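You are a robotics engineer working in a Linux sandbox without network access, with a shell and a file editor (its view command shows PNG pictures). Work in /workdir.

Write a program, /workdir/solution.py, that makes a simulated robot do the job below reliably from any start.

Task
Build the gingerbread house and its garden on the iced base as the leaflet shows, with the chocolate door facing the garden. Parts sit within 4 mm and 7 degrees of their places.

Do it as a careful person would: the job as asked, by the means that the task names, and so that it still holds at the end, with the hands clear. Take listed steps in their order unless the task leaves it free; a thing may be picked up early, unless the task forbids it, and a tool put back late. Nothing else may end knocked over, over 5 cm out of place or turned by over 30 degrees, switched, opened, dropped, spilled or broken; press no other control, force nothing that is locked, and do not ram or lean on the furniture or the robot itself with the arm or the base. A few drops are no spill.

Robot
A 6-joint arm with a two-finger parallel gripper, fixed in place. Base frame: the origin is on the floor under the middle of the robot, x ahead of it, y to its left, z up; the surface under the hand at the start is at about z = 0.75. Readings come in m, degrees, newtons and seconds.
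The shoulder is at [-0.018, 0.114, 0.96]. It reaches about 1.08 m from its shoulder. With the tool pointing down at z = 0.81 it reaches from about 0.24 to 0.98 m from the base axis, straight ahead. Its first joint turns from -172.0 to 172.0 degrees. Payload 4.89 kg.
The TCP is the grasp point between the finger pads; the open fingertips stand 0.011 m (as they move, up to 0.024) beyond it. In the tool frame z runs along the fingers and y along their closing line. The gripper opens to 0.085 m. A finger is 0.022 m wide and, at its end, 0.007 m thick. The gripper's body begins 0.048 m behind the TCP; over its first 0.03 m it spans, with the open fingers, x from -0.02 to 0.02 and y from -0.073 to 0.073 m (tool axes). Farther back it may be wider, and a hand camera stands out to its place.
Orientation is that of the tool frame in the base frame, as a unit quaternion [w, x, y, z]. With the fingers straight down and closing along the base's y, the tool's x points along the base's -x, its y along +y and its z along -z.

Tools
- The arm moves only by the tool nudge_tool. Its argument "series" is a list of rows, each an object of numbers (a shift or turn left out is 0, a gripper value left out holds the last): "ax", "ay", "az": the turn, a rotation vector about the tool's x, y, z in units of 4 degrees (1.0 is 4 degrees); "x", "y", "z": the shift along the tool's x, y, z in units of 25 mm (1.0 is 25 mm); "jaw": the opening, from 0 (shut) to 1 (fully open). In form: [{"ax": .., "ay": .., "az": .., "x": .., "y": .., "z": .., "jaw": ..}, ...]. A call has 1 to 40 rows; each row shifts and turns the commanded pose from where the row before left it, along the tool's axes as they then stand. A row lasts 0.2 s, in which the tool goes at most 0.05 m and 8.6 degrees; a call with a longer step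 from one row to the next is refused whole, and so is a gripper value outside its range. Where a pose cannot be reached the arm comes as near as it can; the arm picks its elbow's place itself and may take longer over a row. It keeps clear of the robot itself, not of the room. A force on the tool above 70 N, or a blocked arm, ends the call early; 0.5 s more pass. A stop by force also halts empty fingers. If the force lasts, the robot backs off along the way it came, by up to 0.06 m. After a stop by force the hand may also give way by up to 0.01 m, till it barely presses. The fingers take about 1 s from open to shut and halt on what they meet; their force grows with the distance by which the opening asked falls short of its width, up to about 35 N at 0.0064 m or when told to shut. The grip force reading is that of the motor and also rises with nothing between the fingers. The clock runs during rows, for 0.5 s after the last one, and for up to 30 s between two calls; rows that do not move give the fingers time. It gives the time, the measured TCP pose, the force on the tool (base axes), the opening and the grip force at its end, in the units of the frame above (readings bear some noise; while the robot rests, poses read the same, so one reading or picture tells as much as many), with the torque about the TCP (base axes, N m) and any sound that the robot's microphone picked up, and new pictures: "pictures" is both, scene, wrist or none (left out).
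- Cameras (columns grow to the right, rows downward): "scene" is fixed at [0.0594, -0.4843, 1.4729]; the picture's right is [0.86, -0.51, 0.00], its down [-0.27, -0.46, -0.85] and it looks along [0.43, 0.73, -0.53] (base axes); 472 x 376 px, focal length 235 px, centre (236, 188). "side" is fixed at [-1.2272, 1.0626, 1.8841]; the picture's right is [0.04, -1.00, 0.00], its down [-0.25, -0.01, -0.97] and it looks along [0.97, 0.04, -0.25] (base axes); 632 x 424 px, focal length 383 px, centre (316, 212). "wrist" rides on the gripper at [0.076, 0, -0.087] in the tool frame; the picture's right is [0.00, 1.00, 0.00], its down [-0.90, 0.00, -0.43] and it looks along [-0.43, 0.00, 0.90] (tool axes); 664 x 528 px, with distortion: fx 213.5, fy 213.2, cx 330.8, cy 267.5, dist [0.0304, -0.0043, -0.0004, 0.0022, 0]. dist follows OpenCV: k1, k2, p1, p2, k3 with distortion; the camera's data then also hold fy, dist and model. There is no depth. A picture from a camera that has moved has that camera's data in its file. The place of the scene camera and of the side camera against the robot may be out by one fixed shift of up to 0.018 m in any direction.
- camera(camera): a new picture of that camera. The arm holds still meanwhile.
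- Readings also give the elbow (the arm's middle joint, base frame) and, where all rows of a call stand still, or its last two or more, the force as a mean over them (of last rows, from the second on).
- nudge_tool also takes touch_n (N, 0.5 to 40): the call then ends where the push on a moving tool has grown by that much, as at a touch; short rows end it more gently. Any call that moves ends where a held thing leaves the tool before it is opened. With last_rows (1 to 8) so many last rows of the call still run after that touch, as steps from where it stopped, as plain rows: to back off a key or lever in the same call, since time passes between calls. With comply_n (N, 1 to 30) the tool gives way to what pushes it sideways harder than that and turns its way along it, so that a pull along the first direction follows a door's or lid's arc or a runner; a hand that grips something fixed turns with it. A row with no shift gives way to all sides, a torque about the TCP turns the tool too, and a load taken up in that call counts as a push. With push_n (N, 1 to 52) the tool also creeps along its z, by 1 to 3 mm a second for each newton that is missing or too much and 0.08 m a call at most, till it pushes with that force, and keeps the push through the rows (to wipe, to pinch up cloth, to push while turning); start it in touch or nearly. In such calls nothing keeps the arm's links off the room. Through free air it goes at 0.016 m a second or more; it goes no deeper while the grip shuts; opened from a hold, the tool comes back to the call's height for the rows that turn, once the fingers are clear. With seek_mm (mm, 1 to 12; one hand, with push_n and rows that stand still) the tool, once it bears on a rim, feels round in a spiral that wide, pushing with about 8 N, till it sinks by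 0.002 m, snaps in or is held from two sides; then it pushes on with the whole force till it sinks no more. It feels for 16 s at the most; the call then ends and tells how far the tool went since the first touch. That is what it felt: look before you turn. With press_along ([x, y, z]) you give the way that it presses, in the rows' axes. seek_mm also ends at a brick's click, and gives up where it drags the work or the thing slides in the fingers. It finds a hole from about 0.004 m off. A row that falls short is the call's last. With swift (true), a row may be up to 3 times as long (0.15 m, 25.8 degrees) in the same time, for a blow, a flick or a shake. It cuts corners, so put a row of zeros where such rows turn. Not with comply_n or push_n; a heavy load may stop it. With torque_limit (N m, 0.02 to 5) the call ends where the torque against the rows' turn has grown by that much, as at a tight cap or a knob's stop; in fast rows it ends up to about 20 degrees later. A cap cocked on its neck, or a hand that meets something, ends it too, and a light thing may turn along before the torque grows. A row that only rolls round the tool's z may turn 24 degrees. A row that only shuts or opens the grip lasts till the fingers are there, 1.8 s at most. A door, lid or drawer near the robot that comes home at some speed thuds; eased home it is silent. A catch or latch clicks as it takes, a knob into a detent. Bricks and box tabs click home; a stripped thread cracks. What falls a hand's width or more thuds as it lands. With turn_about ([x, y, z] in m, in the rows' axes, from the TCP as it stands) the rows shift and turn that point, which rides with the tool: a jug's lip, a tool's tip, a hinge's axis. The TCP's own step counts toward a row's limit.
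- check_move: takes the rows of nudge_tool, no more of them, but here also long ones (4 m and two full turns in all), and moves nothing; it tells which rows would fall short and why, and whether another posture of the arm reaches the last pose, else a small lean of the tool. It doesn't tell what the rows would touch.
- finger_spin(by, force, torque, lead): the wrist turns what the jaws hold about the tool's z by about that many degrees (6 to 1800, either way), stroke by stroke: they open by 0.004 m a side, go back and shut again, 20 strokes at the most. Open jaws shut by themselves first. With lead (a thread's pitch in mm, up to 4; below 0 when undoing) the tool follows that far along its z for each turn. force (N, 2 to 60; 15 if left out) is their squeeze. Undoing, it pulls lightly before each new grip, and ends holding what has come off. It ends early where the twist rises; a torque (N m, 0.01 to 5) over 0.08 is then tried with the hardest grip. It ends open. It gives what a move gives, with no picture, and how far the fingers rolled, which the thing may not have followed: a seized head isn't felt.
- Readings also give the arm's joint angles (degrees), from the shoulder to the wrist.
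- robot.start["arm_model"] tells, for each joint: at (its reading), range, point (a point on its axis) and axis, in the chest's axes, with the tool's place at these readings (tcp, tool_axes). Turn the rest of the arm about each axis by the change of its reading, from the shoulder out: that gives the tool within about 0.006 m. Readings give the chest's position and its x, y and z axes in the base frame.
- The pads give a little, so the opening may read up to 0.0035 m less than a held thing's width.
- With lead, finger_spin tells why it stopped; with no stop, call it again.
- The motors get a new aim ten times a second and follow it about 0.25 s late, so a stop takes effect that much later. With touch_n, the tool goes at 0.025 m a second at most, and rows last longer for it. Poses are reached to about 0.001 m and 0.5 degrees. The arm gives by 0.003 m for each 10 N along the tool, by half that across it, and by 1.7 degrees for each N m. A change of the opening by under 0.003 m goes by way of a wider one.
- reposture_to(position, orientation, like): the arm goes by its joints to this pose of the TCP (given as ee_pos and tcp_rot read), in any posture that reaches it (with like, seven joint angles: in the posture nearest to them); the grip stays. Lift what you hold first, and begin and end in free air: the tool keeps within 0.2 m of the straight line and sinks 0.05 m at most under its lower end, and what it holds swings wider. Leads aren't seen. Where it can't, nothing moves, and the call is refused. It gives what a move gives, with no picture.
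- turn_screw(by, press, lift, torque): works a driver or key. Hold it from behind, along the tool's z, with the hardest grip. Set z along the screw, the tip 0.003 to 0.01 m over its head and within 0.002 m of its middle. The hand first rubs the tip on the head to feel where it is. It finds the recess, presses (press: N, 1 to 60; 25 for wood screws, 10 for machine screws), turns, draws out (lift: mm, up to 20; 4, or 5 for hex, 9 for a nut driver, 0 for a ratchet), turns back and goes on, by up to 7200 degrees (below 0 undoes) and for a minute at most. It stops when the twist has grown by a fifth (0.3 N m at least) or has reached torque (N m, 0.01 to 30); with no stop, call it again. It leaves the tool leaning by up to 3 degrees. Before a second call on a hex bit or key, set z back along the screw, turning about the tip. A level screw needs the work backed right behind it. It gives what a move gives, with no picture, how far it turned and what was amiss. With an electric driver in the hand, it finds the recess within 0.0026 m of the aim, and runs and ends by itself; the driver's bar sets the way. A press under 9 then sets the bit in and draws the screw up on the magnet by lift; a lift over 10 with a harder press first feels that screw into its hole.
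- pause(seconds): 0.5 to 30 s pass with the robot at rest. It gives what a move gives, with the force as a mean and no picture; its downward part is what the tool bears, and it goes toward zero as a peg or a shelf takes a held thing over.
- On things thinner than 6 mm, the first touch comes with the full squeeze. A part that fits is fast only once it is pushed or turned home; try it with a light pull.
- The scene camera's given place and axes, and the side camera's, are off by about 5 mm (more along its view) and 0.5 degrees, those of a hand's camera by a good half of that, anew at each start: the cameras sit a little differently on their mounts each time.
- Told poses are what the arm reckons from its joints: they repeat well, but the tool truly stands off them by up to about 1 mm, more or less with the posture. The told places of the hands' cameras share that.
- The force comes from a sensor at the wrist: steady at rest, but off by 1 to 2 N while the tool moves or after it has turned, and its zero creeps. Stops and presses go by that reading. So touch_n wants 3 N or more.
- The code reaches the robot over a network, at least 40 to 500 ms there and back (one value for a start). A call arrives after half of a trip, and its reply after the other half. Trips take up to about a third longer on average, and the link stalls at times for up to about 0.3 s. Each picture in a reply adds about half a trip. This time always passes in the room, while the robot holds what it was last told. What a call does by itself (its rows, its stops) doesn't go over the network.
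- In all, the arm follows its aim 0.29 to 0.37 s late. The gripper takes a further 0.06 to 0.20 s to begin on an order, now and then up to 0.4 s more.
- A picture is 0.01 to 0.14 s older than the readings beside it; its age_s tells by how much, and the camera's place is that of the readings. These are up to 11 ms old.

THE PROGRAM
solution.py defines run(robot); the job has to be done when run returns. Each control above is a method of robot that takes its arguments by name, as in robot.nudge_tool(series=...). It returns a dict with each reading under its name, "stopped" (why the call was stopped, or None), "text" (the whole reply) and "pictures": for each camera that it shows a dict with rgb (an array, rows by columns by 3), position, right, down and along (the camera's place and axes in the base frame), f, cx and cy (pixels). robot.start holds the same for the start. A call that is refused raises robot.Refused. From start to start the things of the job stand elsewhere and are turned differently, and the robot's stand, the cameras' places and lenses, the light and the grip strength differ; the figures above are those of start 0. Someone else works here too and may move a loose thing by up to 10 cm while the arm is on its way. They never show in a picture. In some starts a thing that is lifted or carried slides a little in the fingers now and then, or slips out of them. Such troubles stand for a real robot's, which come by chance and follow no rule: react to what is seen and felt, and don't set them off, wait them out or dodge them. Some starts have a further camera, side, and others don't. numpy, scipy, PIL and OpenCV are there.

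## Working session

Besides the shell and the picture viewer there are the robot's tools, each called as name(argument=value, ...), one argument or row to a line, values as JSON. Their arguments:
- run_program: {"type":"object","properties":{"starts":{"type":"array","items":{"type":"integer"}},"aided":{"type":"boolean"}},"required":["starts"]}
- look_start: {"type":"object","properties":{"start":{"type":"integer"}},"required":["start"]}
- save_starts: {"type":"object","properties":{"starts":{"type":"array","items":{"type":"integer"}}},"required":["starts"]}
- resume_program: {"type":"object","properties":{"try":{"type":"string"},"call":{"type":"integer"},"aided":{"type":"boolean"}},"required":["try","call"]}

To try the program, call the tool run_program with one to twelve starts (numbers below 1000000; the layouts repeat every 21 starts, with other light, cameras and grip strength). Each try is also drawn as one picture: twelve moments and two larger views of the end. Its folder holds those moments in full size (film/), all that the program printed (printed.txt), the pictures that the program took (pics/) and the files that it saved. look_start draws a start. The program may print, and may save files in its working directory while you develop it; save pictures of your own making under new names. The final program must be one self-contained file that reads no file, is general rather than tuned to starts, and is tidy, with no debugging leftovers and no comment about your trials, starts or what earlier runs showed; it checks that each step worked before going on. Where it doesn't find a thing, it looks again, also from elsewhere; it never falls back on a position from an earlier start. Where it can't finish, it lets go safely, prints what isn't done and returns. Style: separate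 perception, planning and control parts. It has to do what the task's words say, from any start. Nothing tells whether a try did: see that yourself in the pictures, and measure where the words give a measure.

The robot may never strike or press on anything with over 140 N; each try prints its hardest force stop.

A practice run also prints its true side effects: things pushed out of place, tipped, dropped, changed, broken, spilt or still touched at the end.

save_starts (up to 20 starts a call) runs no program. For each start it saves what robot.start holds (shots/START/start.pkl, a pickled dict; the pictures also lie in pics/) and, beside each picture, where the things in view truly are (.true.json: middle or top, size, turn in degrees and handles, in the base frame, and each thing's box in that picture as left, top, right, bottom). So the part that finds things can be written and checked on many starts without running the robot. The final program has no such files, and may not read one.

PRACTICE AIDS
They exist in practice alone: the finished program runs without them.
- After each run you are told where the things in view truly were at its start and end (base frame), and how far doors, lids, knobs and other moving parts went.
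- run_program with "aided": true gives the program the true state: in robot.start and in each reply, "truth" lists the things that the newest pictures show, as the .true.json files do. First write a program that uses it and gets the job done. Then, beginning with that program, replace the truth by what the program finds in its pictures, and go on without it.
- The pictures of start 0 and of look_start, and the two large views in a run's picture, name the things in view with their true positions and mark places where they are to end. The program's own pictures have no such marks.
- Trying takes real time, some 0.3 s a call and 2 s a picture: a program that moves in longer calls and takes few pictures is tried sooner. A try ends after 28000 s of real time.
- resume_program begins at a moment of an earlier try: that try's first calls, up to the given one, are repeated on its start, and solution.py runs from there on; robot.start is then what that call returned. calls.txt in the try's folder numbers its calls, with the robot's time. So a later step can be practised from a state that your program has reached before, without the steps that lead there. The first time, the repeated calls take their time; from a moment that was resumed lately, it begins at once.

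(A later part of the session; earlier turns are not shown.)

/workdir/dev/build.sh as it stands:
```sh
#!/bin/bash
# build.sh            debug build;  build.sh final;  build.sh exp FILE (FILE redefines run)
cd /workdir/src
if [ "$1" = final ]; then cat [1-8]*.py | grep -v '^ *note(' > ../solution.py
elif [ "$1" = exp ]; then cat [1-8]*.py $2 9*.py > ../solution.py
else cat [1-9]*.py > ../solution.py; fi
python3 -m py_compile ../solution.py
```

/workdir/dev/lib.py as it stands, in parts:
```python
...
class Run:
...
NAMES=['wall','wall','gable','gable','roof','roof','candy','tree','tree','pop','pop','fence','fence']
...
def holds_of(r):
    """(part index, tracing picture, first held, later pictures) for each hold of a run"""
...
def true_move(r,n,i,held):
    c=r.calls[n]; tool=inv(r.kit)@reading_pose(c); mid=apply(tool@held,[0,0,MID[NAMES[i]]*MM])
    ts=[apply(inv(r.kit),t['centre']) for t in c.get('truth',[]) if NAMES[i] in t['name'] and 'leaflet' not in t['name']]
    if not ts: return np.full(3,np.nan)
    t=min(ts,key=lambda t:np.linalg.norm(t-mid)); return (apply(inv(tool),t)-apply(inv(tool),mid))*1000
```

```bash
cd /workdir; cat src/60_job.py src/90_debug.py; cat dev/lib.py | head -150; cat dev/sum.sh dev/ed.py
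```

```text
# ============================================================================================= job

NUDGES = [(0, 0), (0.6, 0), (-0.6, 0), (0, 0.5), (0, -0.5), (1.2, 0), (-1.2, 0)]     # along and across, in millimetres
SWEEP = [(0.2, -0.11), (0.17, 0.08), (0.02, -0.15), (-0.22, -0.11), (-0.22, 0.08), (0.32, -0.13), (0, 0.1), (-0.36, -0.05)]


@dataclass
class Hold:
    """The part in the hand.  Its `pose` stays the one that it was taken from."""
    part: Part
    grip: Grip
    held: np.ndarray     # its pose in the tool frame
    tracing: Tracing

    @property
    def square(self):
        """Whether it is a plate that is held by its faces."""
        return self.part.kind in PLATES and abs(self.grip.tool[1, 1]) > 0.9

    @property
    def slide(self):
        """How it has moved since it was gripped, in the tool frame."""
        return self.held @ self.grip.tool


class Job:
    def __init__(self, robot):
        self.arm, self.parts = Arm(robot), leaflet()
        self.base, self.hold, self.door_found = np.eye(4), None, False

    def things(self, *but):
        but = [*but, self.hold and self.hold.part]
        return [(BASE, self.base), (FIXTURES, np.eye(4)),
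                *[(part.kind.shape, part.pose) for part in self.parts if not part.missing and part not in but]]

    def planner(self, *but):
        return Planner(self.arm.kinematics, self.arm.rig.kit, self.things(*but))

    def travel(self, goal, opening):
        """Takes the empty hand past everything to the goal, and a picture there."""
        arm = self.arm
        route = self.planner().route(arm.pose, goal, round(max(arm.opening, opening), 3))
        if not arm.move(*route, stride=0.045, opening=opening, look=True):
            raise Trouble("the arm was stopped on its way")
        return arm.shot()

    def carry(self, pose):
        """Takes the held part to this pose: low, slowly, and with a look at it every few centimetres."""
        arm, hold, kind = self.arm, self.hold, self.hold.part.kind
        for _ in range(8):
            held = hold.held
            route = self.planner().route(arm.pose, pose @ inv(held), round(arm.opening, 3), apply(held, kind.shape.skin),
                                         (2 if hold.square else 6) * MM)
            for leg in legs(route, 0.04 if hold.square else 0.12):
                arrived = arm.move(*leg, stride=0.012, touch_n=5, look=True)
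                self.feel()
                if not arrived or hold.held is not held:
                    break
            else:
                return
        raise Trouble("it could not be carried there")

    def look(self, view):
        return self.travel(self.planner().viewpoint(view), 0.04)

    # ------------------------------------------------------------------------------------- finding

    def find_base(self):
        """Finds the iced base and calibrates the camera on it."""
        arm = self.arm
        sweep = [hand(*apply(turn(z=way), [reach, 0, BASE_HEIGHT + 0.3]), way, 15)
                 for reach in (0.48, 0.38) for way in (25, -15, 60)]
        for view in [None, *sweep]:
            if view is not None:
                arm.move(inv(arm.rig.kit) @ view, look=True)
            base, score = spot_base(arm.shot())
            note("spot", score)
            if score < 0.65:
                continue
            arm.rig.kit = arm.rig.kit @ base
            arm.move(raised(hand(0, 0.02, 0, 90, -15), arm.pose[2, 3]), hand(0, 0.02, 0.2, 90, -15), look=True)
            base, score = spot_base(arm.shot())
            note("spot", score)
            if score < 0.75:
                continue
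            arm.rig.kit = arm.rig.kit @ base
            shots = []
            for close in (hand(0.05, -0.01, 0.11, 0, -10), hand(0, 0.04, 0.08, 90, -20), hand(0, -0.02, 0.12, 90, 20),
                          hand(-0.05, -0.01, 0.11, 180, -10)):
                arm.move(close, look=True)
                shots.append(arm.shot())
            rig, share = calibrate(shots, arm.rig)
            note("calibrate", six(rig.kit), six(inv(CAMERA_MOUNT) @ rig.mount), rig.gain, share)
            if share > 0.7:
                arm.rig = rig
                return
            arm.move(hand(0, 0, 0.3, 90))
        raise Hopeless("the iced base was not found")

    def search(self, part):
        """Looks for a missing part: first where it was last, then all over the board."""
        kind, rejected = part.kind, []
        height = max(0.09, kind.shape.size + 0.01)
        for x, y in [part.pose[:2, 3], *SWEEP] * 2:
            wide = self.look(hand(x, y + 0.02, max(height, 0.14), 90))
            for middle in spot_part(wide, kind, self.things()):
                if sum(np.linalg.norm(middle - place) < 0.02 for place in rejected) >= 2:
                    continue
                views = [(-0.05, 0.04, -10), (0.05, 0.04, -10), (0, -0.05, 5)][:2 + (kind is not POP or bool(rejected))]
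                shots = [self.look(hand(middle[0] + dx, middle[1] + dy, height, 90, lean)) for dx, dy, lean in views]
                pose, support = locate_part([wide, *shots], kind, middle, self.things())
                note("search", kind.name, middle * 1000, six(pose), support)
                if support > 0.5:
                    part.pose, part.missing = pose, False
                    self.door_found &= kind is not GABLE
                    return
                rejected.append(middle)
        raise Hopeless("it was not found")

    def find_door(self, front):
        """Makes `front`, the gable for the garden's side, the one with the door, and its -y face the door's."""
        gables = [part for part in self.parts if part.kind is GABLE and not part.missing and stands(part.pose)]
        for back in (0.0, 0.03):
            for half, gable in product((180, 0), gables):
                pose = gable.pose @ turn(z=half)
                along = min((0, 180), key=lambda way: abs(wrap(bearing(pose[:3, 0]) + way - 90)))
                view = pose @ shift(y=-0.07) @ turn(z=along) @ hand(-0.035 - back, 0, 0.135, 0, 35)
                strength = door_strength(self.look(view), pose, self.things(gable))
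                note("door", strength)
                if strength > 0.5:
                    gable.pose, front.pose = front.pose, pose
                    self.door_found = True
                    return
        raise Hopeless("its door was not found")

    # ------------------------------------------------------------------------------------ one part

    def approach(self, part):
        """Hovers over the part till it is seen right under the hand; gives the plan for taking it."""
        kind = part.kind
        for _ in range(4):
            plan = self.planner(part).take(part, [self.base @ seat for seat in part.seats])
            shot = self.travel(withdrawn(part.pose @ plan.grip.tool, 0.055), plan.opening)
            pose, support = confirm(shot, kind, part.pose, self.things(part))
            note("fit", kind.name, six(pose), six(inv(part.pose) @ pose), support, "grip", kind.grips.index(plan.grip), plan.opening, plan.cost, None if plan.rest is None else six(plan.rest))
            if support < 0.55:
                break
            (distance, angle), part.pose = apart(pose, part.pose), pose
            if distance < 4 * MM and angle < 6:
                return plan
        part.missing = True
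        raise Trouble("it is not where it was")

    def pick(self, part, plan):
        arm, kind, grasp = self.arm, part.kind, part.pose @ plan.grip.tool
        arm.move(withdrawn(grasp, 48 * MM))
        arm.move(grasp, stride=0.005, touch_n=4)
        if apart(arm.pose, grasp)[0] > 3 * MM or not arm.squeeze(plan.grip.pinch):
            part.failed.append(plan.grip)
            arm.grip(plan.opening)
            arm.move(withdrawn(grasp, 0.055), stride=0.012)
            raise Trouble("the fingers did not get hold of it")
        shot = arm.shot()
        off = inv(shot.tool) @ grasp
        held = step([off[0, 3] / MM, 0, off[2, 3] / MM, 0, rotvec(off)[1], 0]) @ inv(plan.grip.tool)
        self.hold = Hold(part, plan.grip, held, Tracing(shot, kind, held))
        up = part.pose[:3, 2] if part.pose[2, 2] > 0.7 else np.array([0, 0, 1])
        arm.move(shift(*up * 14 * MM) @ grasp, stride=0.005, look=True)
        self.feel()

    def feel(self):
        """Checks that the carried part is still in the fingers, and follows it where it has slid."""
        arm, hold, kind = self.arm, self.hold, self.hold.part.kind
        for _ in range(4):
            held, support = hold.tracing.follow(arm.shot(), hold.held)
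            if arm.lost and (kind is not POP or support < 0.35):
                raise Slipped("it slipped out of the fingers")
            arm.lost = False
            if support < 0.35:
                raise Trouble("it is not seen in the fingers as it was")
            moved, hold.held = held is not hold.held, held
            if not (moved and hold.square and hold.slide[2, 3] > 2.5 * MM):
                break
            gap = -self.planner().overlap(apply(arm.pose @ held, kind.shape.skin), 1)
            if gap > 6 * MM:
                break
            self.regrip(gap)

    def regrip(self, gap):
        """Stands a plate that has slid on what is just under it, and takes it anew as deep as before."""
        arm, hold, pinch = self.arm, self.hold, self.hold.grip.pinch
        note("   regrip", gap * 1000, six(hold.slide))
        pose = shift(z=-max(gap, 0)) @ arm.pose @ hold.held
        arm.advance([0, 0, -max(gap, 0) - 2 * MM], stride=0.002, touch_n=3)
        arm.grip(pinch.opening(3))
        arm.advance((pose @ hold.grip.tool - arm.pose)[:3, 3], stride=0.005, touch_n=4)
        arm.lost = not arm.squeeze(pinch)
        hold.held = inv(hold.grip.tool)

    def place(self, part):
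        """Sets the carried part into its place, feeling about for it if it does not go in at once."""
        arm, hold, kind = self.arm, self.hold, part.kind
        seats = [self.base @ seat for seat in part.seats]
        seat = inv(self.base) @ self.planner().seat(seats, hold.held, hold.grip.pinch.opening(7))
        above = lambda height: self.base @ seat @ shift(z=(kind.lead_in + height) * MM) @ inv(hold.held)
        self.carry(above(5) @ hold.held)
        for again in range(2 * len(NUDGES)):
            if hold.square and abs(rotvec(hold.slide)[1]) > 1.5:
                raise Trouble("it turned in the fingers")
            if again:
                arm.move(above(5), stride=0.01, look=True)
                self.feel()
            shot = arm.shot()
            base, count = register(shot, self.base, things=[*self.things()[1:], (kind.shape, shot.tool @ hold.held)])
            note("   register", six(base), count)
            way = -(base @ seat)[:3, 2]
            aim = base @ seat @ shift(*np.array([*NUDGES[part.tries % len(NUDGES)], kind.lead_in + 2.5]) * MM)
            part.tries += 1
            arm.align(aim @ inv(hold.held), apply(hold.held, kind.feet), way)
            arm.advance(way * (kind.lead_in + 2.2) * MM, stride=0.0015 if kind.lead_in < 20 else 0.003, touch_n=5, look=True)
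            self.feel()
            errors = apply(inv(base @ seat) @ arm.pose @ hold.held, kind.feet) - kind.feet
            note("   seated", six(inv(base @ seat) @ arm.pose @ hold.held), errors.ravel() * 1000)
            if errors[:, 2].max() < 2.5 * MM and np.abs(errors).max() < 3 * MM:
                return self.let_go(base @ seat)
        raise Hopeless("it does not go into its place")

    def let_go(self, pose):
        """Opens the fingers on the carried part, which is at this pose, and leaves it."""
        hold, self.hold = self.hold, None
        hold.part.pose = pose
        self.arm.grip(hold.grip.pinch.opening(7))
        self.arm.move(withdrawn(self.arm.pose, 0.055), stride=0.012, look=True)

    def set_down(self, pose):
        """Lowers the carried part gently till it rests at this pose, and lets go."""
        arm, hold, down = self.arm, self.hold, np.array([0, 0, -1])
        self.carry(shift(z=0.016) @ pose)
        for across in (0, 0.6, -0.6):
            aim = pose @ shift(y=across * MM) @ inv(hold.held)
            arm.align(shift(z=0.015) @ aim, apply(hold.held, hold.part.kind.feet), down)
            arm.advance(0.015 * down, stride=0.002, touch_n=3)
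            if arm.pose[2, 3] - aim[2, 3] < 3 * MM:
                break
        self.let_go(pose)

    def free_hand(self):
        """Puts the carried part back where it was taken from.  If it has gone, it is to be searched for."""
        arm, hold = self.arm, self.hold
        try:
            if not arm.lost:
                arm.advance([0, 0, 0.02], stride=0.005)
                return self.set_down(hold.part.pose)
        except Trouble as trouble:
            note("trouble again:", trouble)
            if not arm.lost:
                arm.advance([0, 0, max(BOARD - apply(arm.pose @ hold.held, hold.part.kind.shape.skin)[:, 2].min(), -0.2)],
                            stride=0.004, touch_n=3)
        hold.part.missing = True
        self.let_go(arm.pose @ hold.held)
        arm.move(raised(arm.pose, 0.15))

    def inspect(self, part, shot):
        """Whether the shot shows the part in its place; if not, it counts as missing."""
        kind = part.kind
        for scale in (1, 3):
            slack = scale * np.array([0.7, 0.7, 0.7, *[0.01 if kind is POP else 0.7] * 3])
            pose, support = fit([shot], BALL if kind is POP else kind, part.pose, slack, self.things(part))
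            distance, angle = apart(pose @ kind.shape.middle, part.pose @ kind.shape.middle)
            note("   inspect", six(inv(part.pose) @ pose), distance * 1000, support)
            if support > 0.6:
                return distance < (5 if kind is POP else 3.5) * MM and angle < 6
        return False

    def install(self, part):
        """Gets one part into its place, from wherever it is or comes to be."""
        for _ in range(14):
            try:
                if part.missing:
                    self.search(part)
                if len(part.seats) == 1 and not self.door_found and stands(part.pose):
                    self.find_door(part)
                plan = self.approach(part)
                self.pick(part, plan)
                if plan.rest is not None:
                    self.set_down(plan.rest)
                    continue
                self.place(part)
                part.seated = self.inspect(part, self.arm.shot())
                if part.seated:
                    return
                part.missing = True
            except Trouble as trouble:
                note("trouble:", trouble)
                if self.hold:
                    self.free_hand()
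        raise Hopeless("it would not go into its place")

    def build(self):
        self.find_base()
        for part in self.parts:
            if part.missing:
                self.search(part)
        for part in self.parts:
            note("=====", part.kind.name)
            self.install(part)
        self.look(hand(0, -0.1, 0.17, 90, 10))


def run(robot):
    job = Job(robot)
    try:
        job.build()
    except (Trouble, Hopeless) as trouble:
        note("TROUBLE", trouble)
        print("Not done:", trouble)


# ---- debug wrapper
import pickle as _pk, time as _tm, traceback as _tb, sys as _sys
np.set_printoptions(precision=2, suppress=True, floatmode='fixed', sign=' ', linewidth=200)
_LOG = open("log.txt", "w")
def note(*a):
    print(*[round(float(x), 3) if isinstance(x, float) else x for x in a], file=_LOG, flush=True)
def six(T): return np.r_[T[:3, 3] * 1000, rotvec(T)]
class _Spy:
    def __init__(s, robot):
        s._r = robot; s.start = robot.start; s.Refused = robot.Refused; s.calls = []; s.n = 0; s.job = None
    def __getattr__(s, name):
        f = getattr(s._r, name)
        def g(**k):
            o = f(**k); s.n += 1
            if 'ee_pos' not in o: o = {**s.job.arm.reply, **o}
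            d = {a: b for a, b in o.items() if a != 'pictures'}
            d['pictures'] = {c: {a: b for a, b in p.items() if a != 'rgb'} for c, p in (o.get('pictures') or {}).items()}
            for c, p in d['pictures'].items(): p['sum'] = int(np.asarray(o['pictures'][c]['rgb'], np.int64).sum())
            d['call'] = name; d['args'] = k; d['n'] = s.n
            j = s.job; rig = j.arm.rig
            d['kit'] = rig.kit; d['mount'] = rig.mount; d['gain'] = rig.gain
            d['parts'] = [None if p.missing else p.pose for p in j.parts]; d['held'] = j.hold and j.hold.held; d['carried'] = j.parts.index(j.hold.part) if j.hold else None
            T = inv(rig.kit) @ reading_pose(o); where = f"{T[:3,3]*1000} h{heading_of(T):.0f} l{angle_between(T[:3,2],[0,0,-1]):.0f}"
            s.calls.append(d)
            extra = [l[:110] for l in o['text'].split('\n') if l.split(':')[0] not in ('time','ee_pos','tcp_rot','wrist_force','wrist_torque','width','gripper_force','joint angles','elbow','chest position','chest axes','pictures','mean force') and not l.startswith(('joints allow','truth'))]
            if name != 'check_move':
                note(f"  #{s.n} t{o.get('time')} {name[:1]}{len(k.get('series',[])) or ''} {where} F{o.get('wrist_force')} w{o.get('width')} g{o.get('gripper_force')}", 'PIC' if d['pictures'] else '', *[f'{a}={b}' for a, b in k.items() if a not in ('series','pictures','camera')], *extra)
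            return o
        return g
_run = run
_init = Job.__init__
def _init2(self, robot):
    robot.job = self; _init(self, robot)
Job.__init__ = _init2
def run(robot):
    spy = _Spy(robot); t = _tm.time()
    try: _run(spy)
    except Exception:
        note(_tb.format_exc()); raise
    finally:
        _pk.dump(spy.calls, open('calls.pkl', 'wb')); note('real time', _tm.time() - t, 'cpu', _tm.process_time(), _sys.version)
import glob,pickle,json,os,sys,time
for _f in sorted(glob.glob('/workdir/src/[0-9]*.py')):
    if not _f.endswith('debug.py'): exec(compile(open(_f).read(),_f,'exec'))
np.set_printoptions(precision=2,suppress=True,floatmode='fixed',sign=' ',linewidth=180)
def six(T): return np.r_[T[:3,3]*1000,rotvec(T)]
def note(*a): print(*a)
def rundir(k,s='*'): return k if isinstance(k,str) else sorted(glob.glob('/workdir/runs/%03d_start%s'%(k,s)))[0]
class Run:
    def __init__(s,k,start='*'):
        s.dir=rundir(k,start); s.calls={c['n']:c for c in pickle.load(open(s.dir+'/calls.pkl','rb'))}
        s.files=sorted(glob.glob(s.dir+'/pics/*_wrist.png')); s.pics=[n for n,c in s.calls.items() if 'wrist' in c['pictures']]
        s.map=dict(zip(s.pics[::-1],s.files[::-1]))
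        s.rig=Rig(s.last['kit'],s.last['mount'],s.last.get('gain',np.ones(3)*1.1))
    def reply(s,n):
        c=dict(s.calls[n]); rgb=cv2.imread(s.map[n])[:,:,::-1]
        assert int(rgb.astype(np.int64).sum())==c['pictures']['wrist']['sum']
        c['pictures']={'wrist':dict(c['pictures']['wrist'],rgb=rgb)}; return c
    @property
    def last(s): return s.calls[max(s.calls)]
    @property
    def kit(s): return s.rig.kit
    def shot(s,n): return Shot(s.reply(n),s.rig)
def bgr(shot,gain=1.25): return np.ascontiguousarray(np.clip(shot.rgb[:,:,::-1]*gain,0,255).astype(np.uint8))
def sheet(ims,cols=3,out='/tmp/a.png',scale=1,labels=None):
    ims=[cv2.resize(i,None,fx=scale,fy=scale,interpolation=cv2.INTER_CUBIC if scale>=1 else cv2.INTER_AREA) for i in ims]
    h=max(i.shape[0] for i in ims); w=max(i.shape[1] for i in ims); W=np.zeros((-(-len(ims)//cols)*h,cols*w,3),np.uint8)
    for k,i in enumerate(ims):
        if labels: cv2.putText(i,str(labels[k]),(4,16),0,0.55,(0,255,255),2)
        W[k//cols*h:k//cols*h+i.shape[0],k%cols*w:k%cols*w+i.shape[1]]=i
    cv2.imwrite(out,W)
def show(r,ns,cols=4,scale=0.75,box=(0,0,664,440),out='/tmp/a.png'):
    r=r if isinstance(r,Run) else Run(r); sheet([bgr(r.shot(n))[box[1]:box[3],box[0]:box[2]] for n in ns],cols,out,scale,ns)
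def overlay(shot,things,box=None,scale=3,others=(),gain=1.4):
    box=box or (0,0,664,528); im=cv2.resize(bgr(shot,gain)[box[1]:box[3],box[0]:box[2]],None,fx=scale,fy=scale,interpolation=cv2.INTER_CUBIC)
    for shape,at in things:
        P,_,N,rim=shape.contours(apply(inv(at),shot.eye)); seen=shot.sees(apply(at,P+N*0.0003),list(things)+list(others))
        if seen.any():
            for u,k in zip((shot.project(apply(at,P[seen]))-box[:2]+0.5)*scale-0.5,rim[seen]): cv2.circle(im,tuple(np.round(u).astype(int)),1,(255,255,0) if k else (0,255,255),-1)
    return im
def rect(shot,at,xr,zr,res=0.00017,gain=1.6,y=0):
    import cam0
    class C:
        pic={'rgb':np.clip(shot.rgb,0,255).astype(np.uint8)}; proj=staticmethod(shot.project)
    return cam0.ortho(C,apply(at,[0,y,0]),at[:3,0],at[:3,2],xr,zr,res,gain)
def start_shot(k):
    d=pickle.load(open(f'/workdir/shots/{k}/start.pkl','rb')); return Shot(d,Rig())
def truth(r,n):
    out=[]
    for t in r.calls[n].get('truth',[]):
        out.append((t['name'],np.round(apply(inv(r.kit),t['centre'])*1000,1),round(wrap(t['yaw']+45)),t['tilt']))
    return out
NAMES=['wall','wall','gable','gable','roof','roof','candy','tree','tree','pop','pop','fence','fence']
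MID={'wall':36.5,'gable':50.5,'roof':14,'candy':0,'tree':41,'pop':-19,'fence':22.5}
def true_held(r,n):
    """truth of carried part: centre in tool frame minus believed, tilt"""
    c=r.calls[n]; i=c['carried']
    if i is None or not c.get('truth'): return None
    tool=inv(r.kit)@reading_pose(c); mid=apply(tool@c['held'],[0,0,MID[NAMES[i]]*MM])
    ts=[(np.linalg.norm(apply(inv(r.kit),t['centre'])-mid),t) for t in c['truth'] if NAMES[i] in t['name'] and 'leaflet' not in t['name']]
    if not ts: return None
    t=min(ts,key=lambda x:x[0])[1]
    return (apply(inv(tool),apply(inv(r.kit),t['centre']))-apply(inv(tool),mid))*1000,t['tilt'],round(wrap(t['yaw']+45))
def listing(k,st,a=0,b=9999,W=150,calls=True):
    r=Run(k,st); n=0
    for l in open(r.dir+'/log.txt'):
        l=l.rstrip()
        if l.startswith('  #'):
            n=int(l.split()[0][1:])
            if not a<=n<=b: continue
            th=true_held(r,n) if n in r.pics else None
            if calls or th is not None: print(l[:W].replace('  ',' ').replace('  ',' '),'' if th is None else 'TRUE %s tilt %s yaw %s'%(np.round(th[0],1),th[1],th[2]))
        elif a<=n<=b: print(l[:W].replace('  ',' '))
def span(k,st,name):
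    r=Run(k,st); n=0; out=[]; cur=None
    for l in open(r.dir+'/log.txt'):
        if l.startswith('  #'): n=int(l.split()[0][1:])
        if l.startswith('====='):
            if cur: out.append((cur,n)); cur=None
            if name in l: cur=n+1
    if cur: out.append((cur,n))
    return out
def jumps(k,st,tol=1.5):
    """truth entries that appear at a new place while not carried"""
    r=Run(k,st); known=[]
    for n,c in r.calls.items():
        if not c.get('truth') or not c['pictures']: continue
        tool=(inv(r.kit)@reading_pose(c))[:3,3]*1000
        for name,p,yaw,tilt in truth(r,n):
            if any(a==name and np.linalg.norm(p-q)<tol for a,q in known): continue
            new=sum(a==name for a,q in known)>=(2 if any(w in name for w in('wall','roof','tree','pop','fence')) else 1)
            if c['carried'] is not None and NAMES[c['carried']] in name and np.linalg.norm(p-tool)<70: continue
            known.append((name,p))
            if new or 'pop' in name: print(f'  #{n} t{c["time"]}',name,p,yaw,tilt)
KINDS=[p.kind for p in leaflet()]
def things_at(r,n,shot=None):
    c=r.calls[n]; out=[(KINDS[i].shape,p) for i,p in enumerate(c['parts']) if p is not None and i!=c['carried']]
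    if c['carried'] is not None and shot is not None: out.append((KINDS[c['carried']].shape,shot.tool@c['held']))
    return out
def before(k,st,word):
    """call numbers of the pictures that precede log lines with this word"""
    r=Run(k,st); n=0; out=[]
    for l in open(r.dir+'/log.txt'):
        if l.startswith('  #'):
            if 'PIC' in l: n=int(l.split()[0][1:])
        elif word in l: out.append(n)
    return out
def kin_of(r):
    """Kinematics from the layout's saved start (same arm for all)"""
    d=pickle.load(open('/workdir/shots/0/start.pkl','rb')); return Kinematics(d)
def holds_of(r):
    """(part index, tracing picture, first held, later pictures) for each hold of a run"""
    out=[]; prev=None
    for n,c in r.calls.items():
        i=c['carried']
        if i is not None and prev is None: out.append([i,max(m for m in r.pics if m<n),c['held'],[]])
        if i is not None and n in r.pics: out[-1][3].append(n)
        prev=i
    return out
def true_move(r,n,i,held):
    c=r.calls[n]; tool=inv(r.kit)@reading_pose(c); mid=apply(tool@held,[0,0,MID[NAMES[i]]*MM])
    ts=[apply(inv(r.kit),t['centre']) for t in c.get('truth',[]) if NAMES[i] in t['name'] and 'leaflet' not in t['name']]
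    if not ts: return np.full(3,np.nan)
    t=min(ts,key=lambda t:np.linalg.norm(t-mid)); return (apply(inv(tool),t)-apply(inv(tool),mid))*1000
#!/bin/bash
# summary of logs: sum.sh RUN [START]
for d in /workdir/runs/$(printf %03d $1)_start${2:-*}; do echo "## $d"; grep -v '^  #' $d/log.txt | cut -c1-${W:-150}; done
import re
def sub(f,a,b,count=1):
    s=open('/workdir/src/'+f).read()
    assert s.count(a)>=1,(f,a[:60])
    assert count==0 or s.count(a)==count,(f,a[:60],s.count(a))
    open('/workdir/src/'+f,'w').write(s.replace(a,b))
def swap(f,start,end,new):
    """replace from the line that begins with start up to (not including) end"""
    s=open('/workdir/src/'+f).read()
    assert s.count(start)==1,(f,start,s.count(start))
    i=s.index(start); j=len(s) if end is None else s.index(end,i+len(start))
    open('/workdir/src/'+f,'w').write(s[:i]+new+s[j:])
```

```bash
cd /workdir; ls runs | tail -32 | tr '\n' ' '; echo; for d in runs/025_*; do echo "$d: $(grep -c '=====' $d/log.txt) parts; $(grep -i 'trouble' $d/log.txt | cut -c1-60 | tr '\n' ';')  $(tail -1 $d/log.txt | cut -c1-40)"; done; W=130 dev/sum.sh 27 106 | grep -v 'follow\|align' | head -70
```

```text
017_start0 018_start0 019_start2 019_start25 020_start100 020_start101 020_start102 020_start103 020_start104 020_start105 021_start2 021_start7 022_start10 022_start7 023_start101 023_start102 023_start103 024_start100 024_start103 024_start104 025_start106 025_start107 025_start108 025_start109 025_start110 025_start111 026_start106 026_start108 026_start110 027_start106 027_start108 027_start110 
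runs/025_start106: 2 parts; trouble: it slid in the fingers;trouble: it slid in the fingers;trouble: it slipped out of the fingers;trouble: it slid in the fingers;trouble: it slid in the fingers;trouble: it slid in the fingers;trouble: it slipped out of the fingers;trouble: it slid in the fingers;trouble: it slipped out of the fingers;trouble: it is not where it was;trouble: the fingers did not get hold of it;trouble: it is not where it was;TROUBLE it would not go into its place;  real time 1254.559 cpu 114.437 3.13.15 (
runs/025_start107: 10 parts; trouble: the fingers did not get hold of it;trouble: the fingers did not get hold of it;TROUBLE there is no room to grip it;  real time 938.635 cpu 73.363 3.13.15 (ma
runs/025_start108: 2 parts; trouble: it slid in the fingers;trouble: it slid in the fingers;trouble: it slid in the fingers;trouble: it slid in the fingers;trouble: it slipped out of the fingers;trouble: the fingers did not get hold of it;trouble: the fingers did not get hold of it;trouble: the fingers did not get hold of it;trouble: the fingers did not get hold of it;trouble: the fingers did not get hold of it;trouble: the fingers did not get hold of it;trouble: the fingers did not get hold of it;trouble: the fingers did not get hold of it;trouble: the fingers did not get hold of it;trouble: the fingers did not get hold of it;trouble: the fingers did not get hold of it;trouble: the fingers did not get hold of it;TROUBLE it would not go into its place;  real time 1075.139 cpu 124.426 3.13.15 (
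runs/025_start109: 10 parts; trouble: it is not seen in the fingers as it was;trouble again: it is not seen in the fingers as it was;TROUBLE there is no room to grip it;  real time 846.845 cpu 66.065 3.13.15 (ma
runs/025_start110: 1 parts; trouble: it slipped out of the fingers;trouble: the fingers did not get hold of it;trouble: the fingers did not get hold of it;trouble: the fingers did not get hold of it;trouble: the fingers did not get hold of it;trouble: the fingers did not get hold of it;trouble: the fingers did not get hold of it;trouble: the fingers did not get hold of it;trouble: the fingers did not get hold of it;trouble: the fingers did not get hold of it;trouble: the fingers did not get hold of it;trouble: the fingers did not get hold of it;trouble: the fingers did not get hold of it;trouble: the fingers did not get hold of it;TROUBLE it would not go into its place;  real time 640.686 cpu 98.559 3.13.15 (ma
runs/025_start111: 11 parts; trouble: the fingers did not get hold of it;trouble: the fingers did not get hold of it;trouble: the fingers did not get hold of it;trouble: the fingers did not get hold of it;trouble: it is not seen in the fingers as it was;trouble again: it is not seen in the fingers as it was;TROUBLE there is no room to grip it;  real time 1493.709 cpu 76.773 3.13.15 (m
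## /workdir/runs/027_start106
spot 0.883
spot 0.91
calibrate [639.69 364.21 776.04   0.00   0.00 -45.01] [-1.60 -0.52 -2.11  0.14 -0.08  0.47] [ 0.84  0.85  0.89] 0.995
search cake pop [142.44 117.73 -23.20] [147.10  98.87  -6.02 -63.25 -60.49 -75.91] 0.924
search cake pop [  46.88 -187.06   -4.22] [  45.79 -186.84   -6.02   16.77  -78.34   20.13] 0.91
===== wall
fit wall [-179.96   55.87  -18.00    0.00    0.00   89.93] [ 0.87 -0.04  0.00  0.00 -0.00 -0.07] 0.924 grip 0 0.015 2.611 None
   regrip -0.916 [ 0.47 -0.00  4.29 -0.00  0.10 -0.00]
   register [-0.21  0.17  0.24 -0.07 -0.05 -0.01] 324
   seated [ 0.71  0.28 15.98  0.25  0.07 -0.02] [  0.71   0.26  15.90   0.71   0.30  16.06]
   register [-0.32 -0.20  0.21 -0.07 -0.03 -0.05] 304
   seated [ 0.76 -0.05  4.75 -0.12  0.24 -0.05] [ 0.76 -0.11  4.49  0.76  0.01  5.01]
trouble: it turned in the fingers
fit wall [-179.37   55.32  -18.00   -0.00   -0.00   89.85] [-0.55 -0.59  0.00 -0.00 -0.00 -0.08] 0.925 grip 0 0.015 2.61 None
   register [-0.14 -0.36  0.00 -0.08 -0.03 -0.06] 323
   seated [ 1.31  0.11 17.74 -0.04 -0.29 -0.05] [  1.31   0.06  18.05   1.31   0.17  17.43]
   register [-0.44 -0.40 -0.05 -0.05 -0.04 -0.13] 278
   seated [-0.23  0.56  3.17  0.13  0.05  0.01] [-0.23  0.57  3.11 -0.23  0.55  3.22]
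   register [-1.11 -1.05  0.10 -0.07 -0.04 -0.09] 308
   seated [-0.33 -0.27  5.87  0.14  0.02 -0.04] [-0.33 -0.31  5.84 -0.33 -0.22  5.89]
   register [-1.08 -0.86  0.15 -0.06 -0.05 -0.14] 286
   regrip -16.26 [-0.09  0.10  4.91  0.00  0.20 -0.00]
   seated [ 0.39 -0.29  3.56  0.02 -0.52  0.03] [ 0.38 -0.27  4.11  0.39 -0.32  3.00]
   register [-0.76 -0.66  0.10 -0.07 -0.03 -0.05] 307
   seated [-1.69  0.53 11.13  0.17 -0.11 -0.08] [-1.69  0.44 11.25 -1.69  0.62 11.01]
trouble: it is not seen in the fingers as it was
fit wall [-179.65   54.89  -18.00    0.00    0.00   89.85] [-0.43  0.28 -0.00  0.00  0.00  0.01] 0.914 grip 0 0.015 2.609 None
   register [-1.05 -0.83  0.19 -0.08 -0.03 -0.11] 322
   seated [ 0.67  0.14 17.14  0.16 -0.19  0.00] [  0.67   0.15  17.35   0.67   0.14  16.93]
   register [-1.18 -1.19 -0.10 -0.05 -0.03 -0.17] 286
   seated [-0.80  0.40  5.30 -0.20  0.33  0.02] [-0.80  0.42  4.94 -0.80  0.38  5.66]
trouble: it is not seen in the fingers as it was
fit wall [-179.64   54.64  -18.00   -0.00   -0.00   89.95] [-0.25 -0.01  0.00 -0.00 -0.00  0.10] 0.924 grip 0 0.015 2.609 None
   register [-1.99 -1.50  0.08 -0.08 -0.03 -0.16] 321
   regrip -14.069 [-7.98  0.00  4.32  0.00 -1.89 -0.00]
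   seated [ 9.43  0.05  0.55  0.23  0.07  0.07] [ 9.43  0.13  0.47  9.43 -0.03  0.63]
   regrip -12.467 [ 0.08 -0.12 15.56 -0.00 -0.00 -0.00]
   register [-1.99 -1.84  0.13 -0.04 -0.05 -0.25] 254
   seated [ 1.41 -0.01 14.28 -0.13 -0.10  0.11] [ 1.41  0.10 14.38  1.41 -0.13 14.17]
   register [-2.10 -2.27  0.18 -0.07 -0.05 -0.22] 293
   seated [-14.73  -0.47  34.10  -0.13  27.27   0.07] [-21.51  -0.43   6.14  -7.95  -0.51  62.05]
trouble: it turned in the fingers
   regrip -4.809 [-11.78  -0.03   4.78  -0.00  38.33  -0.00]
trouble again: it could not be carried there
search wall [-178.99   29.86    0.00] [-179.10   45.15  -18.00   -0.00    0.00  -89.97] 0.875
fit wall [-179.12   45.79  -18.00    0.00    0.00  -90.01] [-0.64 -0.02  0.00  0.00  0.00 -0.05] 0.873 grip 1 0.015 2.611 None
   register [-1.88 -2.23 -0.04 -0.08 -0.04 -0.23] 319
   seated [ 1.27 -0.63 15.27  0.43 -0.16  0.00] [ 1.27 -0.62 15.44  1.27 -0.63 15.11]
   register [-2.20 -2.41  0.24 -0.07 -0.03 -0.23] 304
   seated [-1.79  0.27 12.39 -0.38  0.11  0.11] [-1.79  0.38 12.28 -1.79  0.16 12.51]
   register [-2.15 -2.42  0.06 -0.07 -0.05 -0.24] 307
   seated [-0.59  0.29  0.98 -0.01 -0.27  0.13] [-0.59  0.43  1.27 -0.59  0.14  0.69]
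   inspect [-0.15  0.51  0.53  0.21  0.09  0.27] 0.661 0.858
===== wall
fit wall [-224.97   55.99  -18.00   -0.00   -0.00   89.96] [ 0.99 -0.03  0.00 -0.00 -0.00 -0.04] 0.921 grip 8 0.015 15.411 None
   register [-1.79 -2.44  0.32 -0.04  0.02 -0.26] 340
   seated [ 0.54  0.12  1.19 -0.14  0.09  0.01] [ 0.54  0.14  1.10  0.54  0.11  1.29]
   inspect [-0.14 -0.25  0.10  0.03  0.06  0.10] 0.302 0.805
===== gable
door 1.0491773
fit gable [-275.05   55.44  -18.00   -0.00    0.00  -90.01] [-0.44 -0.05  0.00 -0.00  0.00 -0.01] 0.948 grip 1 0.015 2.611 None
   register [-1.76 -2.27  0.12  0.05 -0.04 -0.24] 414
   seated [-0.44 -0.08  0.78 -0.19  0.18 -0.05] [-0.44 -0.12  0.65 -0.44 -0.05  0.92]
   inspect [-0.41 -0.42  0.12  0.01  0.29 -0.19] 0.48 0.836
===== gable
fit gable [-324.98   55.71  -18.00    0.00    0.00   89.92] [ 0.71 -0.02  0.00  0.00 -0.00 -0.08] 0.942 grip 0 0.02 0.111 None
   register [-1.86 -2.42  0.02 -0.05  0.06 -0.23] 381
   seated [ 0.16  0.27  0.44 -0.08 -0.07  0.14] [ 0.16  0.37  0.49  0.16  0.16  0.39]
   inspect [ 0.27  0.28 -0.23 -0.12 -0.23  0.07] 0.455 0.933
```

```bash
cd /workdir/dev && cat > /tmp/t.py <<'E'
from lib import *
for k,st in ((25,106),(25,108),(25,110),(27,106),(27,108),(27,110)):
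    r=Run(k,st); print('##',k,st)
    for i,n0,held,ns in holds_of(r):
        t0=r.calls[n0]['time']; last=np.zeros(3); out=[]
        for n in ns:
            m=true_move(r,n,i,held)
            if np.isnan(m).any(): continue
            if np.linalg.norm(m-last)>2: out.append('%.0fs:[%.0f %.0f %.0f]'%(r.calls[n]['time']-t0,*m)); last=m
        print(NAMES[i],i,'t0=%.0f dur=%.0f'%(t0,r.calls[ns[-1]]['time']-t0 if ns else 0),' '.join(out[:6]))
E
python3 - < /tmp/t.py
```

```text
## 25 106
wall 0 t0=56 dur=23 
wall 1 t0=94 dur=33 
wall 1 t0=158 dur=18 2s:[1 0 12]
wall 1 t0=196 dur=6 6s:[-5 61 24]
wall 1 t0=238 dur=45 2s:[2 -0 -0] 36s:[4 -0 -1]
wall 1 t0=303 dur=30 2s:[3 -0 0]
wall 1 t0=354 dur=40 2s:[2 0 -0]
wall 1 t0=421 dur=6 6s:[-1 68 30]
wall 1 t0=462 dur=16 
wall 1 t0=505 dur=7 7s:[-5 22 44]
wall 1 t0=588 dur=14 2s:[-1 0 11] 14s:[2 1 12]
wall 1 t0=715 dur=17 6s:[2 -1 -2]
## 25 108
wall 0 t0=63 dur=20 11s:[-1 1 3]
wall 0 t0=125 dur=20 20s:[1 1 -1]
wall 0 t0=175 dur=20 20s:[0 2 1]
wall 0 t0=214 dur=38 11s:[1 2 -1]
wall 0 t0=277 dur=29 11s:[-1 1 -1]
wall 1 t0=322 dur=7 7s:[-5 -1 47]
wall 1 t0=399 dur=12 3s:[-2 1 -1] 12s:[-3 -1 -0]
## 25 110
wall 0 t0=56 dur=6 2s:[1 0 14] 6s:[-2 30 45]
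## 27 106
wall 0 t0=57 dur=74 19s:[1 0 4] 25s:[1 0 0]
wall 0 t0=153 dur=110 47s:[0 0 -4] 104s:[-1 0 -6]
wall 0 t0=292 dur=80 51s:[-0 0 -6] 69s:[-0 -0 -8]
wall 0 t0=399 dur=112 33s:[9 -0 -0] 43s:[1 -0 -1] 82s:[-0 0 -2] 106s:[14 -0 3] 109s:[12 -1 6]
wall 0 t0=547 dur=72 72s:[2 -0 -1]
wall 1 t0=635 dur=26 
gable 2 t0=680 dur=46 19s:[1 2 1]
gable 3 t0=745 dur=52 
## 27 108
wall 0 t0=62 dur=49 
wall 1 t0=127 dur=35 
gable 2 t0=183 dur=37 2s:[1 3 -1] 9s:[-19 3 1] 28s:[-18 1 0] 33s:[-18 -1 2] 37s:[-21 3 -5]
gable 2 t0=262 dur=41 2s:[3 2 2] 18s:[9 3 5]
## 27 110
wall 0 t0=60 dur=28 
wall 1 t0=103 dur=27 
gable 2 t0=149 dur=44 2s:[-0 2 13] 8s:[-0 2 2] 25s:[-3 1 2] 33s:[-5 2 1]
gable 2 t0=236 dur=9 2s:[5 -0 4]
gable 2 t0=289 dur=25 2s:[5 1 4] 9s:[13 5 6] 17s:[30 4 8] 25s:[21 -5 10]
```

```bash
cd /workdir/dev && rm -rf /tmp/src_027 && cp -r ../src /tmp/src_027 && cat exp_drop.py drop.sh; ls; sed -n 1,60p drop.py
```

```text
_ONLY, _DROP = __ONLY__, __DROP__
def run(robot):
    job = Job(robot); arm = job.arm
    rng = np.random.default_rng(int(np.asarray(robot.start['pictures']['wrist']['rgb'], np.int64).sum()))
    todo = set(_DROP); carry = job.carry
    def faulty(pose):
        hold = job.hold
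        if job.parts.index(hold.part) in todo:
            todo.discard(job.parts.index(hold.part))
            route = job.planner().route(arm.pose, pose @ inv(hold.held), round(arm.opening, 3), apply(hold.held, hold.part.kind.shape.skin), 12 * MM)
            k = int(rng.integers(2, len(route) * 2 // 3))
            arm.move(*route[:k], stride=0.025)
            arm.grip(hold.grip.pinch.opening(3.2)); arm.move(shift(z=0.05) @ route[k + 2], stride=0.01)
            note("DROPPED at", k, "of", len(route)); arm.lost = True; raise Slipped("dropped")
        return carry(pose)
    job.carry = faulty
    job.find_base()
    for part in job.parts:
        if part.missing: job.search(part)
    for i in _ONLY:
        part = job.parts[i]; note("=====", part.kind.name)
        try: job.install(part)
        except (Trouble, Hopeless) as e:
            note("FAILED", e); print("failed", i, e)
            if job.hold: job.free_hand()
            if i < 6: break
    job.look(hand(0, -0.1, 0.17, 90, 10))
#!/bin/bash
sed "s/__ONLY__/$1/; s/__DROP__/$2/" /workdir/dev/exp_drop.py > /tmp/exp.py; /workdir/dev/build.sh exp /tmp/exp.py
build.sh
cam0.py
ctl0.py
drop.py
drop.sh
ed.py
ev_follow.py
exp_drop.py
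fitbase.py
lib.py
mont.py
src_020
sum.sh
from lib import *
from scipy.optimize import minimize
from multiprocessing import Pool
KIT=lambda rng: shift(rng.uniform(0.46,0.68),0.258,0.776)@turn(z=-45)
kin=kin_of(None)
def scene(i,rng):
    parts=leaflet()
    for p in parts[:i]: p.pose=p.seats[0]; p.missing=False
    for p,(x,y) in zip(parts[9:11],((0.165,-0.09),(0.16,0.11))):
        if p.missing: p.pose=shift(x,y,-0.006)@turn(z=rng.uniform(-60,60))@POP_LYING; p.missing=False
    return parts
def things(parts,*but): return [(BASE,np.eye(4)),(FIXTURES,np.eye(4))]+[(p.kind.shape,p.pose) for p in parts if p not in but]
def fallen(i,seed):
    rng=np.random.default_rng(seed); parts=scene(i,rng); p=parts[i]; kit=KIT(rng); P=Planner(kin,kit,things(parts,p))
    plan=P.take(p); held=inv(plan.grip.tool); seat=P.seat(p.seats,held,0.015)
    rt=P.route(shift(z=.015)@p.pose@plan.grip.tool,shift(z=.01)@seat@shift(z=(p.kind.lead_in+5)*MM)@inv(held),0.008,apply(held,p.kind.shape.skin))
    H=np.maximum(P.floor,P.reliefs[1]-0.5*MM); H=cv2.morphologyEx(H,cv2.MORPH_CLOSE,np.ones((4,4),np.uint8))-0.2*MM
    skin=p.kind.shape.skin; gap=lambda T:(H[P.cells(apply(T,skin))]-apply(T,skin)[:,2]).max()
    k=rng.integers(1,len(rt)-2); T=rt[k]@held; v=(rt[k+1]-rt[k])[:3,3]
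    T=shift(*rng.normal(0,0.006,2),0)@T@turn(z=rng.normal(0,6)); T=shift(z=gap(T))@T
    side=np.sign(v@T[:3,1])*(1 if rng.random()<0.8 else -1)
    piv=lambda a: T@shift(y=side*4*MM)@turn(x=-side*a)@shift(y=-side*4*MM)
    a=0
    while a<120 and (a<6 or gap(piv(a+1))<0.8*MM): a+=1
    T=piv(a); c=shift(*apply(T,skin.mean(0)))
    if a>55 or T[2,3]>0.02:
        at=lambda w:c@turn(w[0],w[1],0)@inv(c)@T
        best=minimize(lambda w:gap(at(w)),[0,0],method='Nelder-Mead',options=dict(initial_simplex=[[0,0],[4,0],[0,4]],xatol=.1,fatol=1e-5)).x
        T=at(best)
    T=shift(z=gap(T)-0.4*MM)@T
    p.pose=settled(p.kind,T); return parts,p,P
def test(a):
    i,seed=a; parts,p,P=fallen(i,seed); first=p.pose; chain=[]; t=time.time()
    try:
        for _ in range(5):
            plan=P.take(p); chain.append('%d:%.0f'%(p.kind.grips.index(plan.grip),plan.cost))
            if plan.rest is None: break
            g=plan.grip.tool; P.route(shift(z=.015)@p.pose@g,shift(z=.02)@plan.rest@g,plan.grip.pinch.opening(0),apply(inv(g),p.kind.shape.skin))
            p.pose=plan.rest
        else: chain.append('LOOP')
    except (Trouble,Hopeless) as e: chain.append('FAIL '+str(e))
    return i,seed,np.round((first@p.kind.shape.middle)[:3,3]*1000).astype(int).tolist(),round(angle_between(first[:3,2],[0,0,1])),round(bearing(first[:3,0])),chain,round(time.time()-t,1)
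if __name__=='__main__':
    cv2.setNumThreads(1)
    idx=[int(x) for x in sys.argv[1].split(',')]; n=int(sys.argv[2])
    with Pool(os.cpu_count()) as pool: R=pool.map(test,[(i,s) for i in idx for s in range(n)],1)
    for i in idx:
        rs=[r for r in R if r[0]==i]; bad=[r for r in rs if r[5][-1][0] in 'FL']
        print(NAMES[i],i,'fail',len(bad),'of',len(rs),'moves',np.bincount([len(r[5]) for r in rs if r not in bad]),'tmax',max(r[6] for r in rs),'risky',sum(float(r[5][0].split(':')[1])>30 for r in rs if r not in bad))
        for r in (rs if len(sys.argv)>3 else bad): print('   ',*r[1:])
```

```bash
cd /workdir/dev && W=170 ./sum.sh 25 107 | sed -n '/cake pop$/,$p' | head -30;  W=170 ./sum.sh 25 109 | sed -n '/cake pop$/,$p' | head -30;  W=170 ./sum.sh 25 111 | sed -n '/cake pop$/,$p' | head -50
```

```text
===== cake pop
fit cake pop [ 195.11  -25.30   -6.02 -101.76  -22.86 -122.14] [ 0.04 -0.10 -0.24 -0.10  0.00 -0.02] 0.952 grip 15 0.035 23.644 [ 221.31 -165.01   -6.02    0.00  -79.60  
trouble: the fingers did not get hold of it
fit cake pop [ 195.55  -25.24   -6.02 -101.44  -23.32 -121.75] [-0.08  0.13  0.42  0.57 -0.00  0.10] 0.942 grip 38 0.035 23.858 [ 221.31 -165.01   -6.02    0.00  -79.60  
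trouble: the fingers did not get hold of it
fit cake pop [ 191.54  -19.33   -6.02  -98.83  -26.90 -118.62] [ 0.18 -7.07 -1.01  4.48 -0.00  0.82] 0.97 grip 15 0.035 29.649 [ 221.31 -165.01   -6.02    0.00  -79.60   
fit cake pop [ 191.65  -18.91   -6.02  -98.09  -27.88 -117.73] [-0.06 -0.30  0.30  1.26 -0.00  0.23] 0.942 grip 54 0.035 22.801 [ 226.80 -178.22   -6.02   31.15  -75.19  
   follow 0.76 [-1.11  0.03  2.07 -0.00 -0.00  0.00] 0.82 2.345
   follow 0.62 [-1.97  0.08  2.86 -0.00 -0.00  0.00] 0.82 3.478
   align 1 [-0.28  0.07  0.13] 0.288
fit cake pop [ 226.88 -178.09   -6.02   31.65  -75.05   37.98] [ 0.03  0.03 -0.15  0.72  0.00  0.13] 0.866 grip 7 0.035 1.811 None
   follow 0.59 [-2.36  0.04  3.87 -0.00  0.00 -0.00] 0.94 4.531
   follow 0.56 [ 0.82 -0.12 -2.11  0.00 -0.00  0.00] 0.97 2.265
   register [-0.14 -0.07  0.12 -0.02 -0.02  0.05] 212
   align 4 [ 0.33  0.19  0.47] 0.383
   follow 0.32 [-1.78 -0.01 -2.56  0.00 -0.00  0.00] 0.94 3.114
   seated [-0.02  0.26 13.17  0.28  0.21  0.02] [-0.21  0.50 13.18 -0.21  0.50 13.18]
   follow 0.97 [ 0.01  0.01 -0.01 -0.00 -0.00 -0.00] 0.97 0.02
   register [-0.22  0.05 -0.04 -0.03 -0.01  0.06] 208
   align 2 [-0.30 -0.03 -0.47] 0.299
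   follow 0.47 [-3.45  0.02 -3.16 -0.00 -0.00 -0.00] 0.41 4.684
   seated [-0.02 -0.80  0.27 -0.16  0.06  0.04] [-0.08 -0.94  0.27 -0.08 -0.94  0.27]
   inspect [ 0.14  0.44 -0.30  0.00  0.00 -0.00] 0.553 0.162
   inspect [ 1.04 -3.53 -1.84 -0.00  0.00  0.00] 4.116 0.241
search cake pop [-75.48 -21.87  -9.72] [-75.48 -21.87  -9.72 -29.93 -80.57 -32.99] 0.0
search cake pop [-131.97   75.00   29.26] [-126.55   76.92   31.15    0.00   -0.00  169.67] 0.0
search cake pop [-99.69 -17.43  -8.38] [-99.91 -18.00  -8.35 -27.92 -76.58 -33.22] 1.0
TROUBLE there is no room to grip it
real time 938.635 cpu 73.363 3.13.15 (main, Aug  5 2026, 12:25:43) [GCC 15.3.0]
===== cake pop
fit cake pop [189.31 -92.13  -5.42  51.86 -90.34  43.06] [ 0.16 -1.64  0.77 -0.89  0.08  0.17] 0.848 grip 9 0.035 7.392 None
   follow 0.64 [-2.30 -0.03  3.83  0.00  0.00  0.00] 0.94 4.469
   follow 0.48 [ 1.43 -0.15 -0.49  0.00  0.00  0.00] 0.84 1.517
   follow 0.97 [ 0.37 -0.08 -0.60  0.00  0.00  0.00] 0.94 0.707
   register [ 0.14 -0.57 -0.02 -0.09  0.13  0.08] 205
   align 1 [ 0.21 -0.03  0.03] 0.217
   follow 0.22 [-9.20 -0.01 -8.39  0.00 -0.00  0.00] 0.85 12.451
   seated [ 0.14 -2.15 12.22 -0.10  0.22 -0.14] [-0.05 -2.23 12.22 -0.05 -2.23 12.22]
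   follow 0.79 [ 0.19 -0.01 -0.41 -0.00 -0.00  0.00] 0.85 0.458
   register [ 0.23 -0.62  0.21 -0.08  0.11  0.05] 187
   align 2 [-0.04  0.14 -0.30] 0.149
   follow 0.12 [ 1.11  0.02 -2.96 -0.00 -0.00 -0.00] 0.23 3.158
trouble: it is not seen in the fingers as it was
   follow 0.0 [ 4.24  0.04  2.04  0.00  0.00 -0.00] 0.0 4.703
trouble again: it is not seen in the fingers as it was
search cake pop [-222.98  124.56  -26.60] [-238.49  140.28  -33.77   -0.00   -0.00  -17.33] 0.0
search cake pop [-28.85 -35.17  47.42] [-35.41 -32.80  41.77   0.00  -0.00  52.56] 0.672
TROUBLE there is no room to grip it
real time 846.845 cpu 66.065 3.13.15 (main, Aug  5 2026, 12:25:43) [GCC 15.3.0]
===== cake pop
fit cake pop [ 102.44 -149.58   -6.02  -84.17  -43.67 -101.02] [ 0.04 -2.18 -0.20  1.84 -0.00  0.34] 0.963 grip 12 0.035 6.348 None
trouble: the fingers did not get hold of it
fit cake pop [ 102.54 -150.56   -6.02  -83.61  -44.22 -100.35] [ 0.13  0.64 -0.73  0.88 -0.00  0.16] 0.814 grip 52 0.035 14.554 [ 133.22 -178.20   -6.02   90.21  -37.37  
   follow 0.87 [ 0.11 -0.02 -0.19  0.00 -0.00  0.00] 0.87 0.223
   follow 0.83 [-0.71  0.02  0.82 -0.00 -0.00 -0.00] 0.73 1.085
   align 0 [-0.26  0.06 -0.16] 0.264
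fit cake pop [ 132.68 -178.21   -6.02   92.11  -35.22  110.55] [ 0.07  0.38 -0.37  3.09 -0.00  0.57] 0.753 grip 6 0.035 1.989 None
   follow 0.5 [-1.40 -0.09  2.19  0.00  0.00  0.00] 0.66 2.597
   follow 0.7 [ 0.19  0.05 -0.13 -0.00 -0.00 -0.00] 0.73 0.237
   register [ 0.24 -0.35  0.07  0.01 -0.06  0.00] 229
   align 1 [ 0.18  0.12 -0.49] 0.217
   follow 0.4 [-0.30  0.03 -0.96 -0.00 -0.00 -0.00] 0.73 1.011
   seated [ 0.28 -0.45  0.45  0.18 -0.07  0.25] [ 0.35 -0.29  0.45  0.35 -0.29  0.45]
   inspect [ 0.44 -0.50 -0.72  0.00  0.00 -0.00] 0.985 0.312
   inspect [-0.50 -4.28  0.23 -0.00 -0.00  0.00] 4.315 0.875
===== cake pop
fit cake pop [ 180.71 -178.02   -6.02   -7.08  -79.38   -8.50] [-0.11 -1.65  0.61  1.55  0.00  0.28] 0.927 grip 7 0.035 1.18 None
trouble: the fingers did not get hold of it
fit cake pop [ 181.33 -177.30   -6.02   -7.43  -79.35   -8.92] [ 0.09  0.82 -0.48 -0.49 -0.00 -0.09] 0.716 grip 6 0.035 1.598 None
trouble: the fingers did not get hold of it
fit cake pop [ 181.41 -176.88   -6.02   -7.26  -79.36   -8.71] [-0.00  0.43  0.00  0.24  0.00  0.04] 0.598 grip 4 0.035 1.916 None
trouble: the fingers did not get hold of it
fit cake pop [ 181.64 -176.59   -6.02   -7.10  -79.37   -8.52] [ 0.03  0.33 -0.18  0.23  0.00  0.04] 0.683 grip 8 0.035 1.995 None
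   follow 0.48 [-2.39  0.06  3.87 -0.00  0.00 -0.00] 0.83 4.551
   follow 0.55 [ 1.72  0.05 -3.07 -0.00 -0.00 -0.00] 0.79 3.519
   register [-0.03 -0.19  0.12 -0.02  0.01 -0.01] 193
   align 1 [-0.15 -0.31  0.18] 0.343
   follow 0.14 [ -5.13   0.08 -10.30  -0.00  -0.00  -0.00] 0.52 11.503
   seated [ 1.04  0.29 11.64 -0.04  0.30 -0.12] [  0.77   0.25  11.64   0.77   0.25  11.64]
   follow 0.79 [ 1.43  0.03 -1.82  0.00 -0.00 -0.00] 0.83 2.308
   register [ 0.22  0.03  0.04 -0.02  0.04 -0.03] 183
   align 7 [ 0.43 -0.17 -0.43] 0.46
   follow 0.0 [-0.02 -0.07  0.19 -0.00 -0.00  0.00] 0.0 0.207
trouble: it is not seen in the fingers as it was
   follow 0.0 [ 0.38  0.03  0.38  0.00  0.00 -0.00] 0.0 0.538
trouble again: it is not seen in the fingers as it was
search cake pop [-145.77   84.95   22.74] [-144.92   84.51   20.41   55.74  -79.89   53.22] 0.0
search cake pop [ 29.20 -23.59  31.61] [ 22.87 -18.17  22.60 -39.20 -53.38 -64.92] 0.826
TROUBLE there is no room to grip it
real time 1493.709 cpu 76.773 3.13.15 (main, Aug  5 2026, 12:25:43) [GCC 15.3.0]
```

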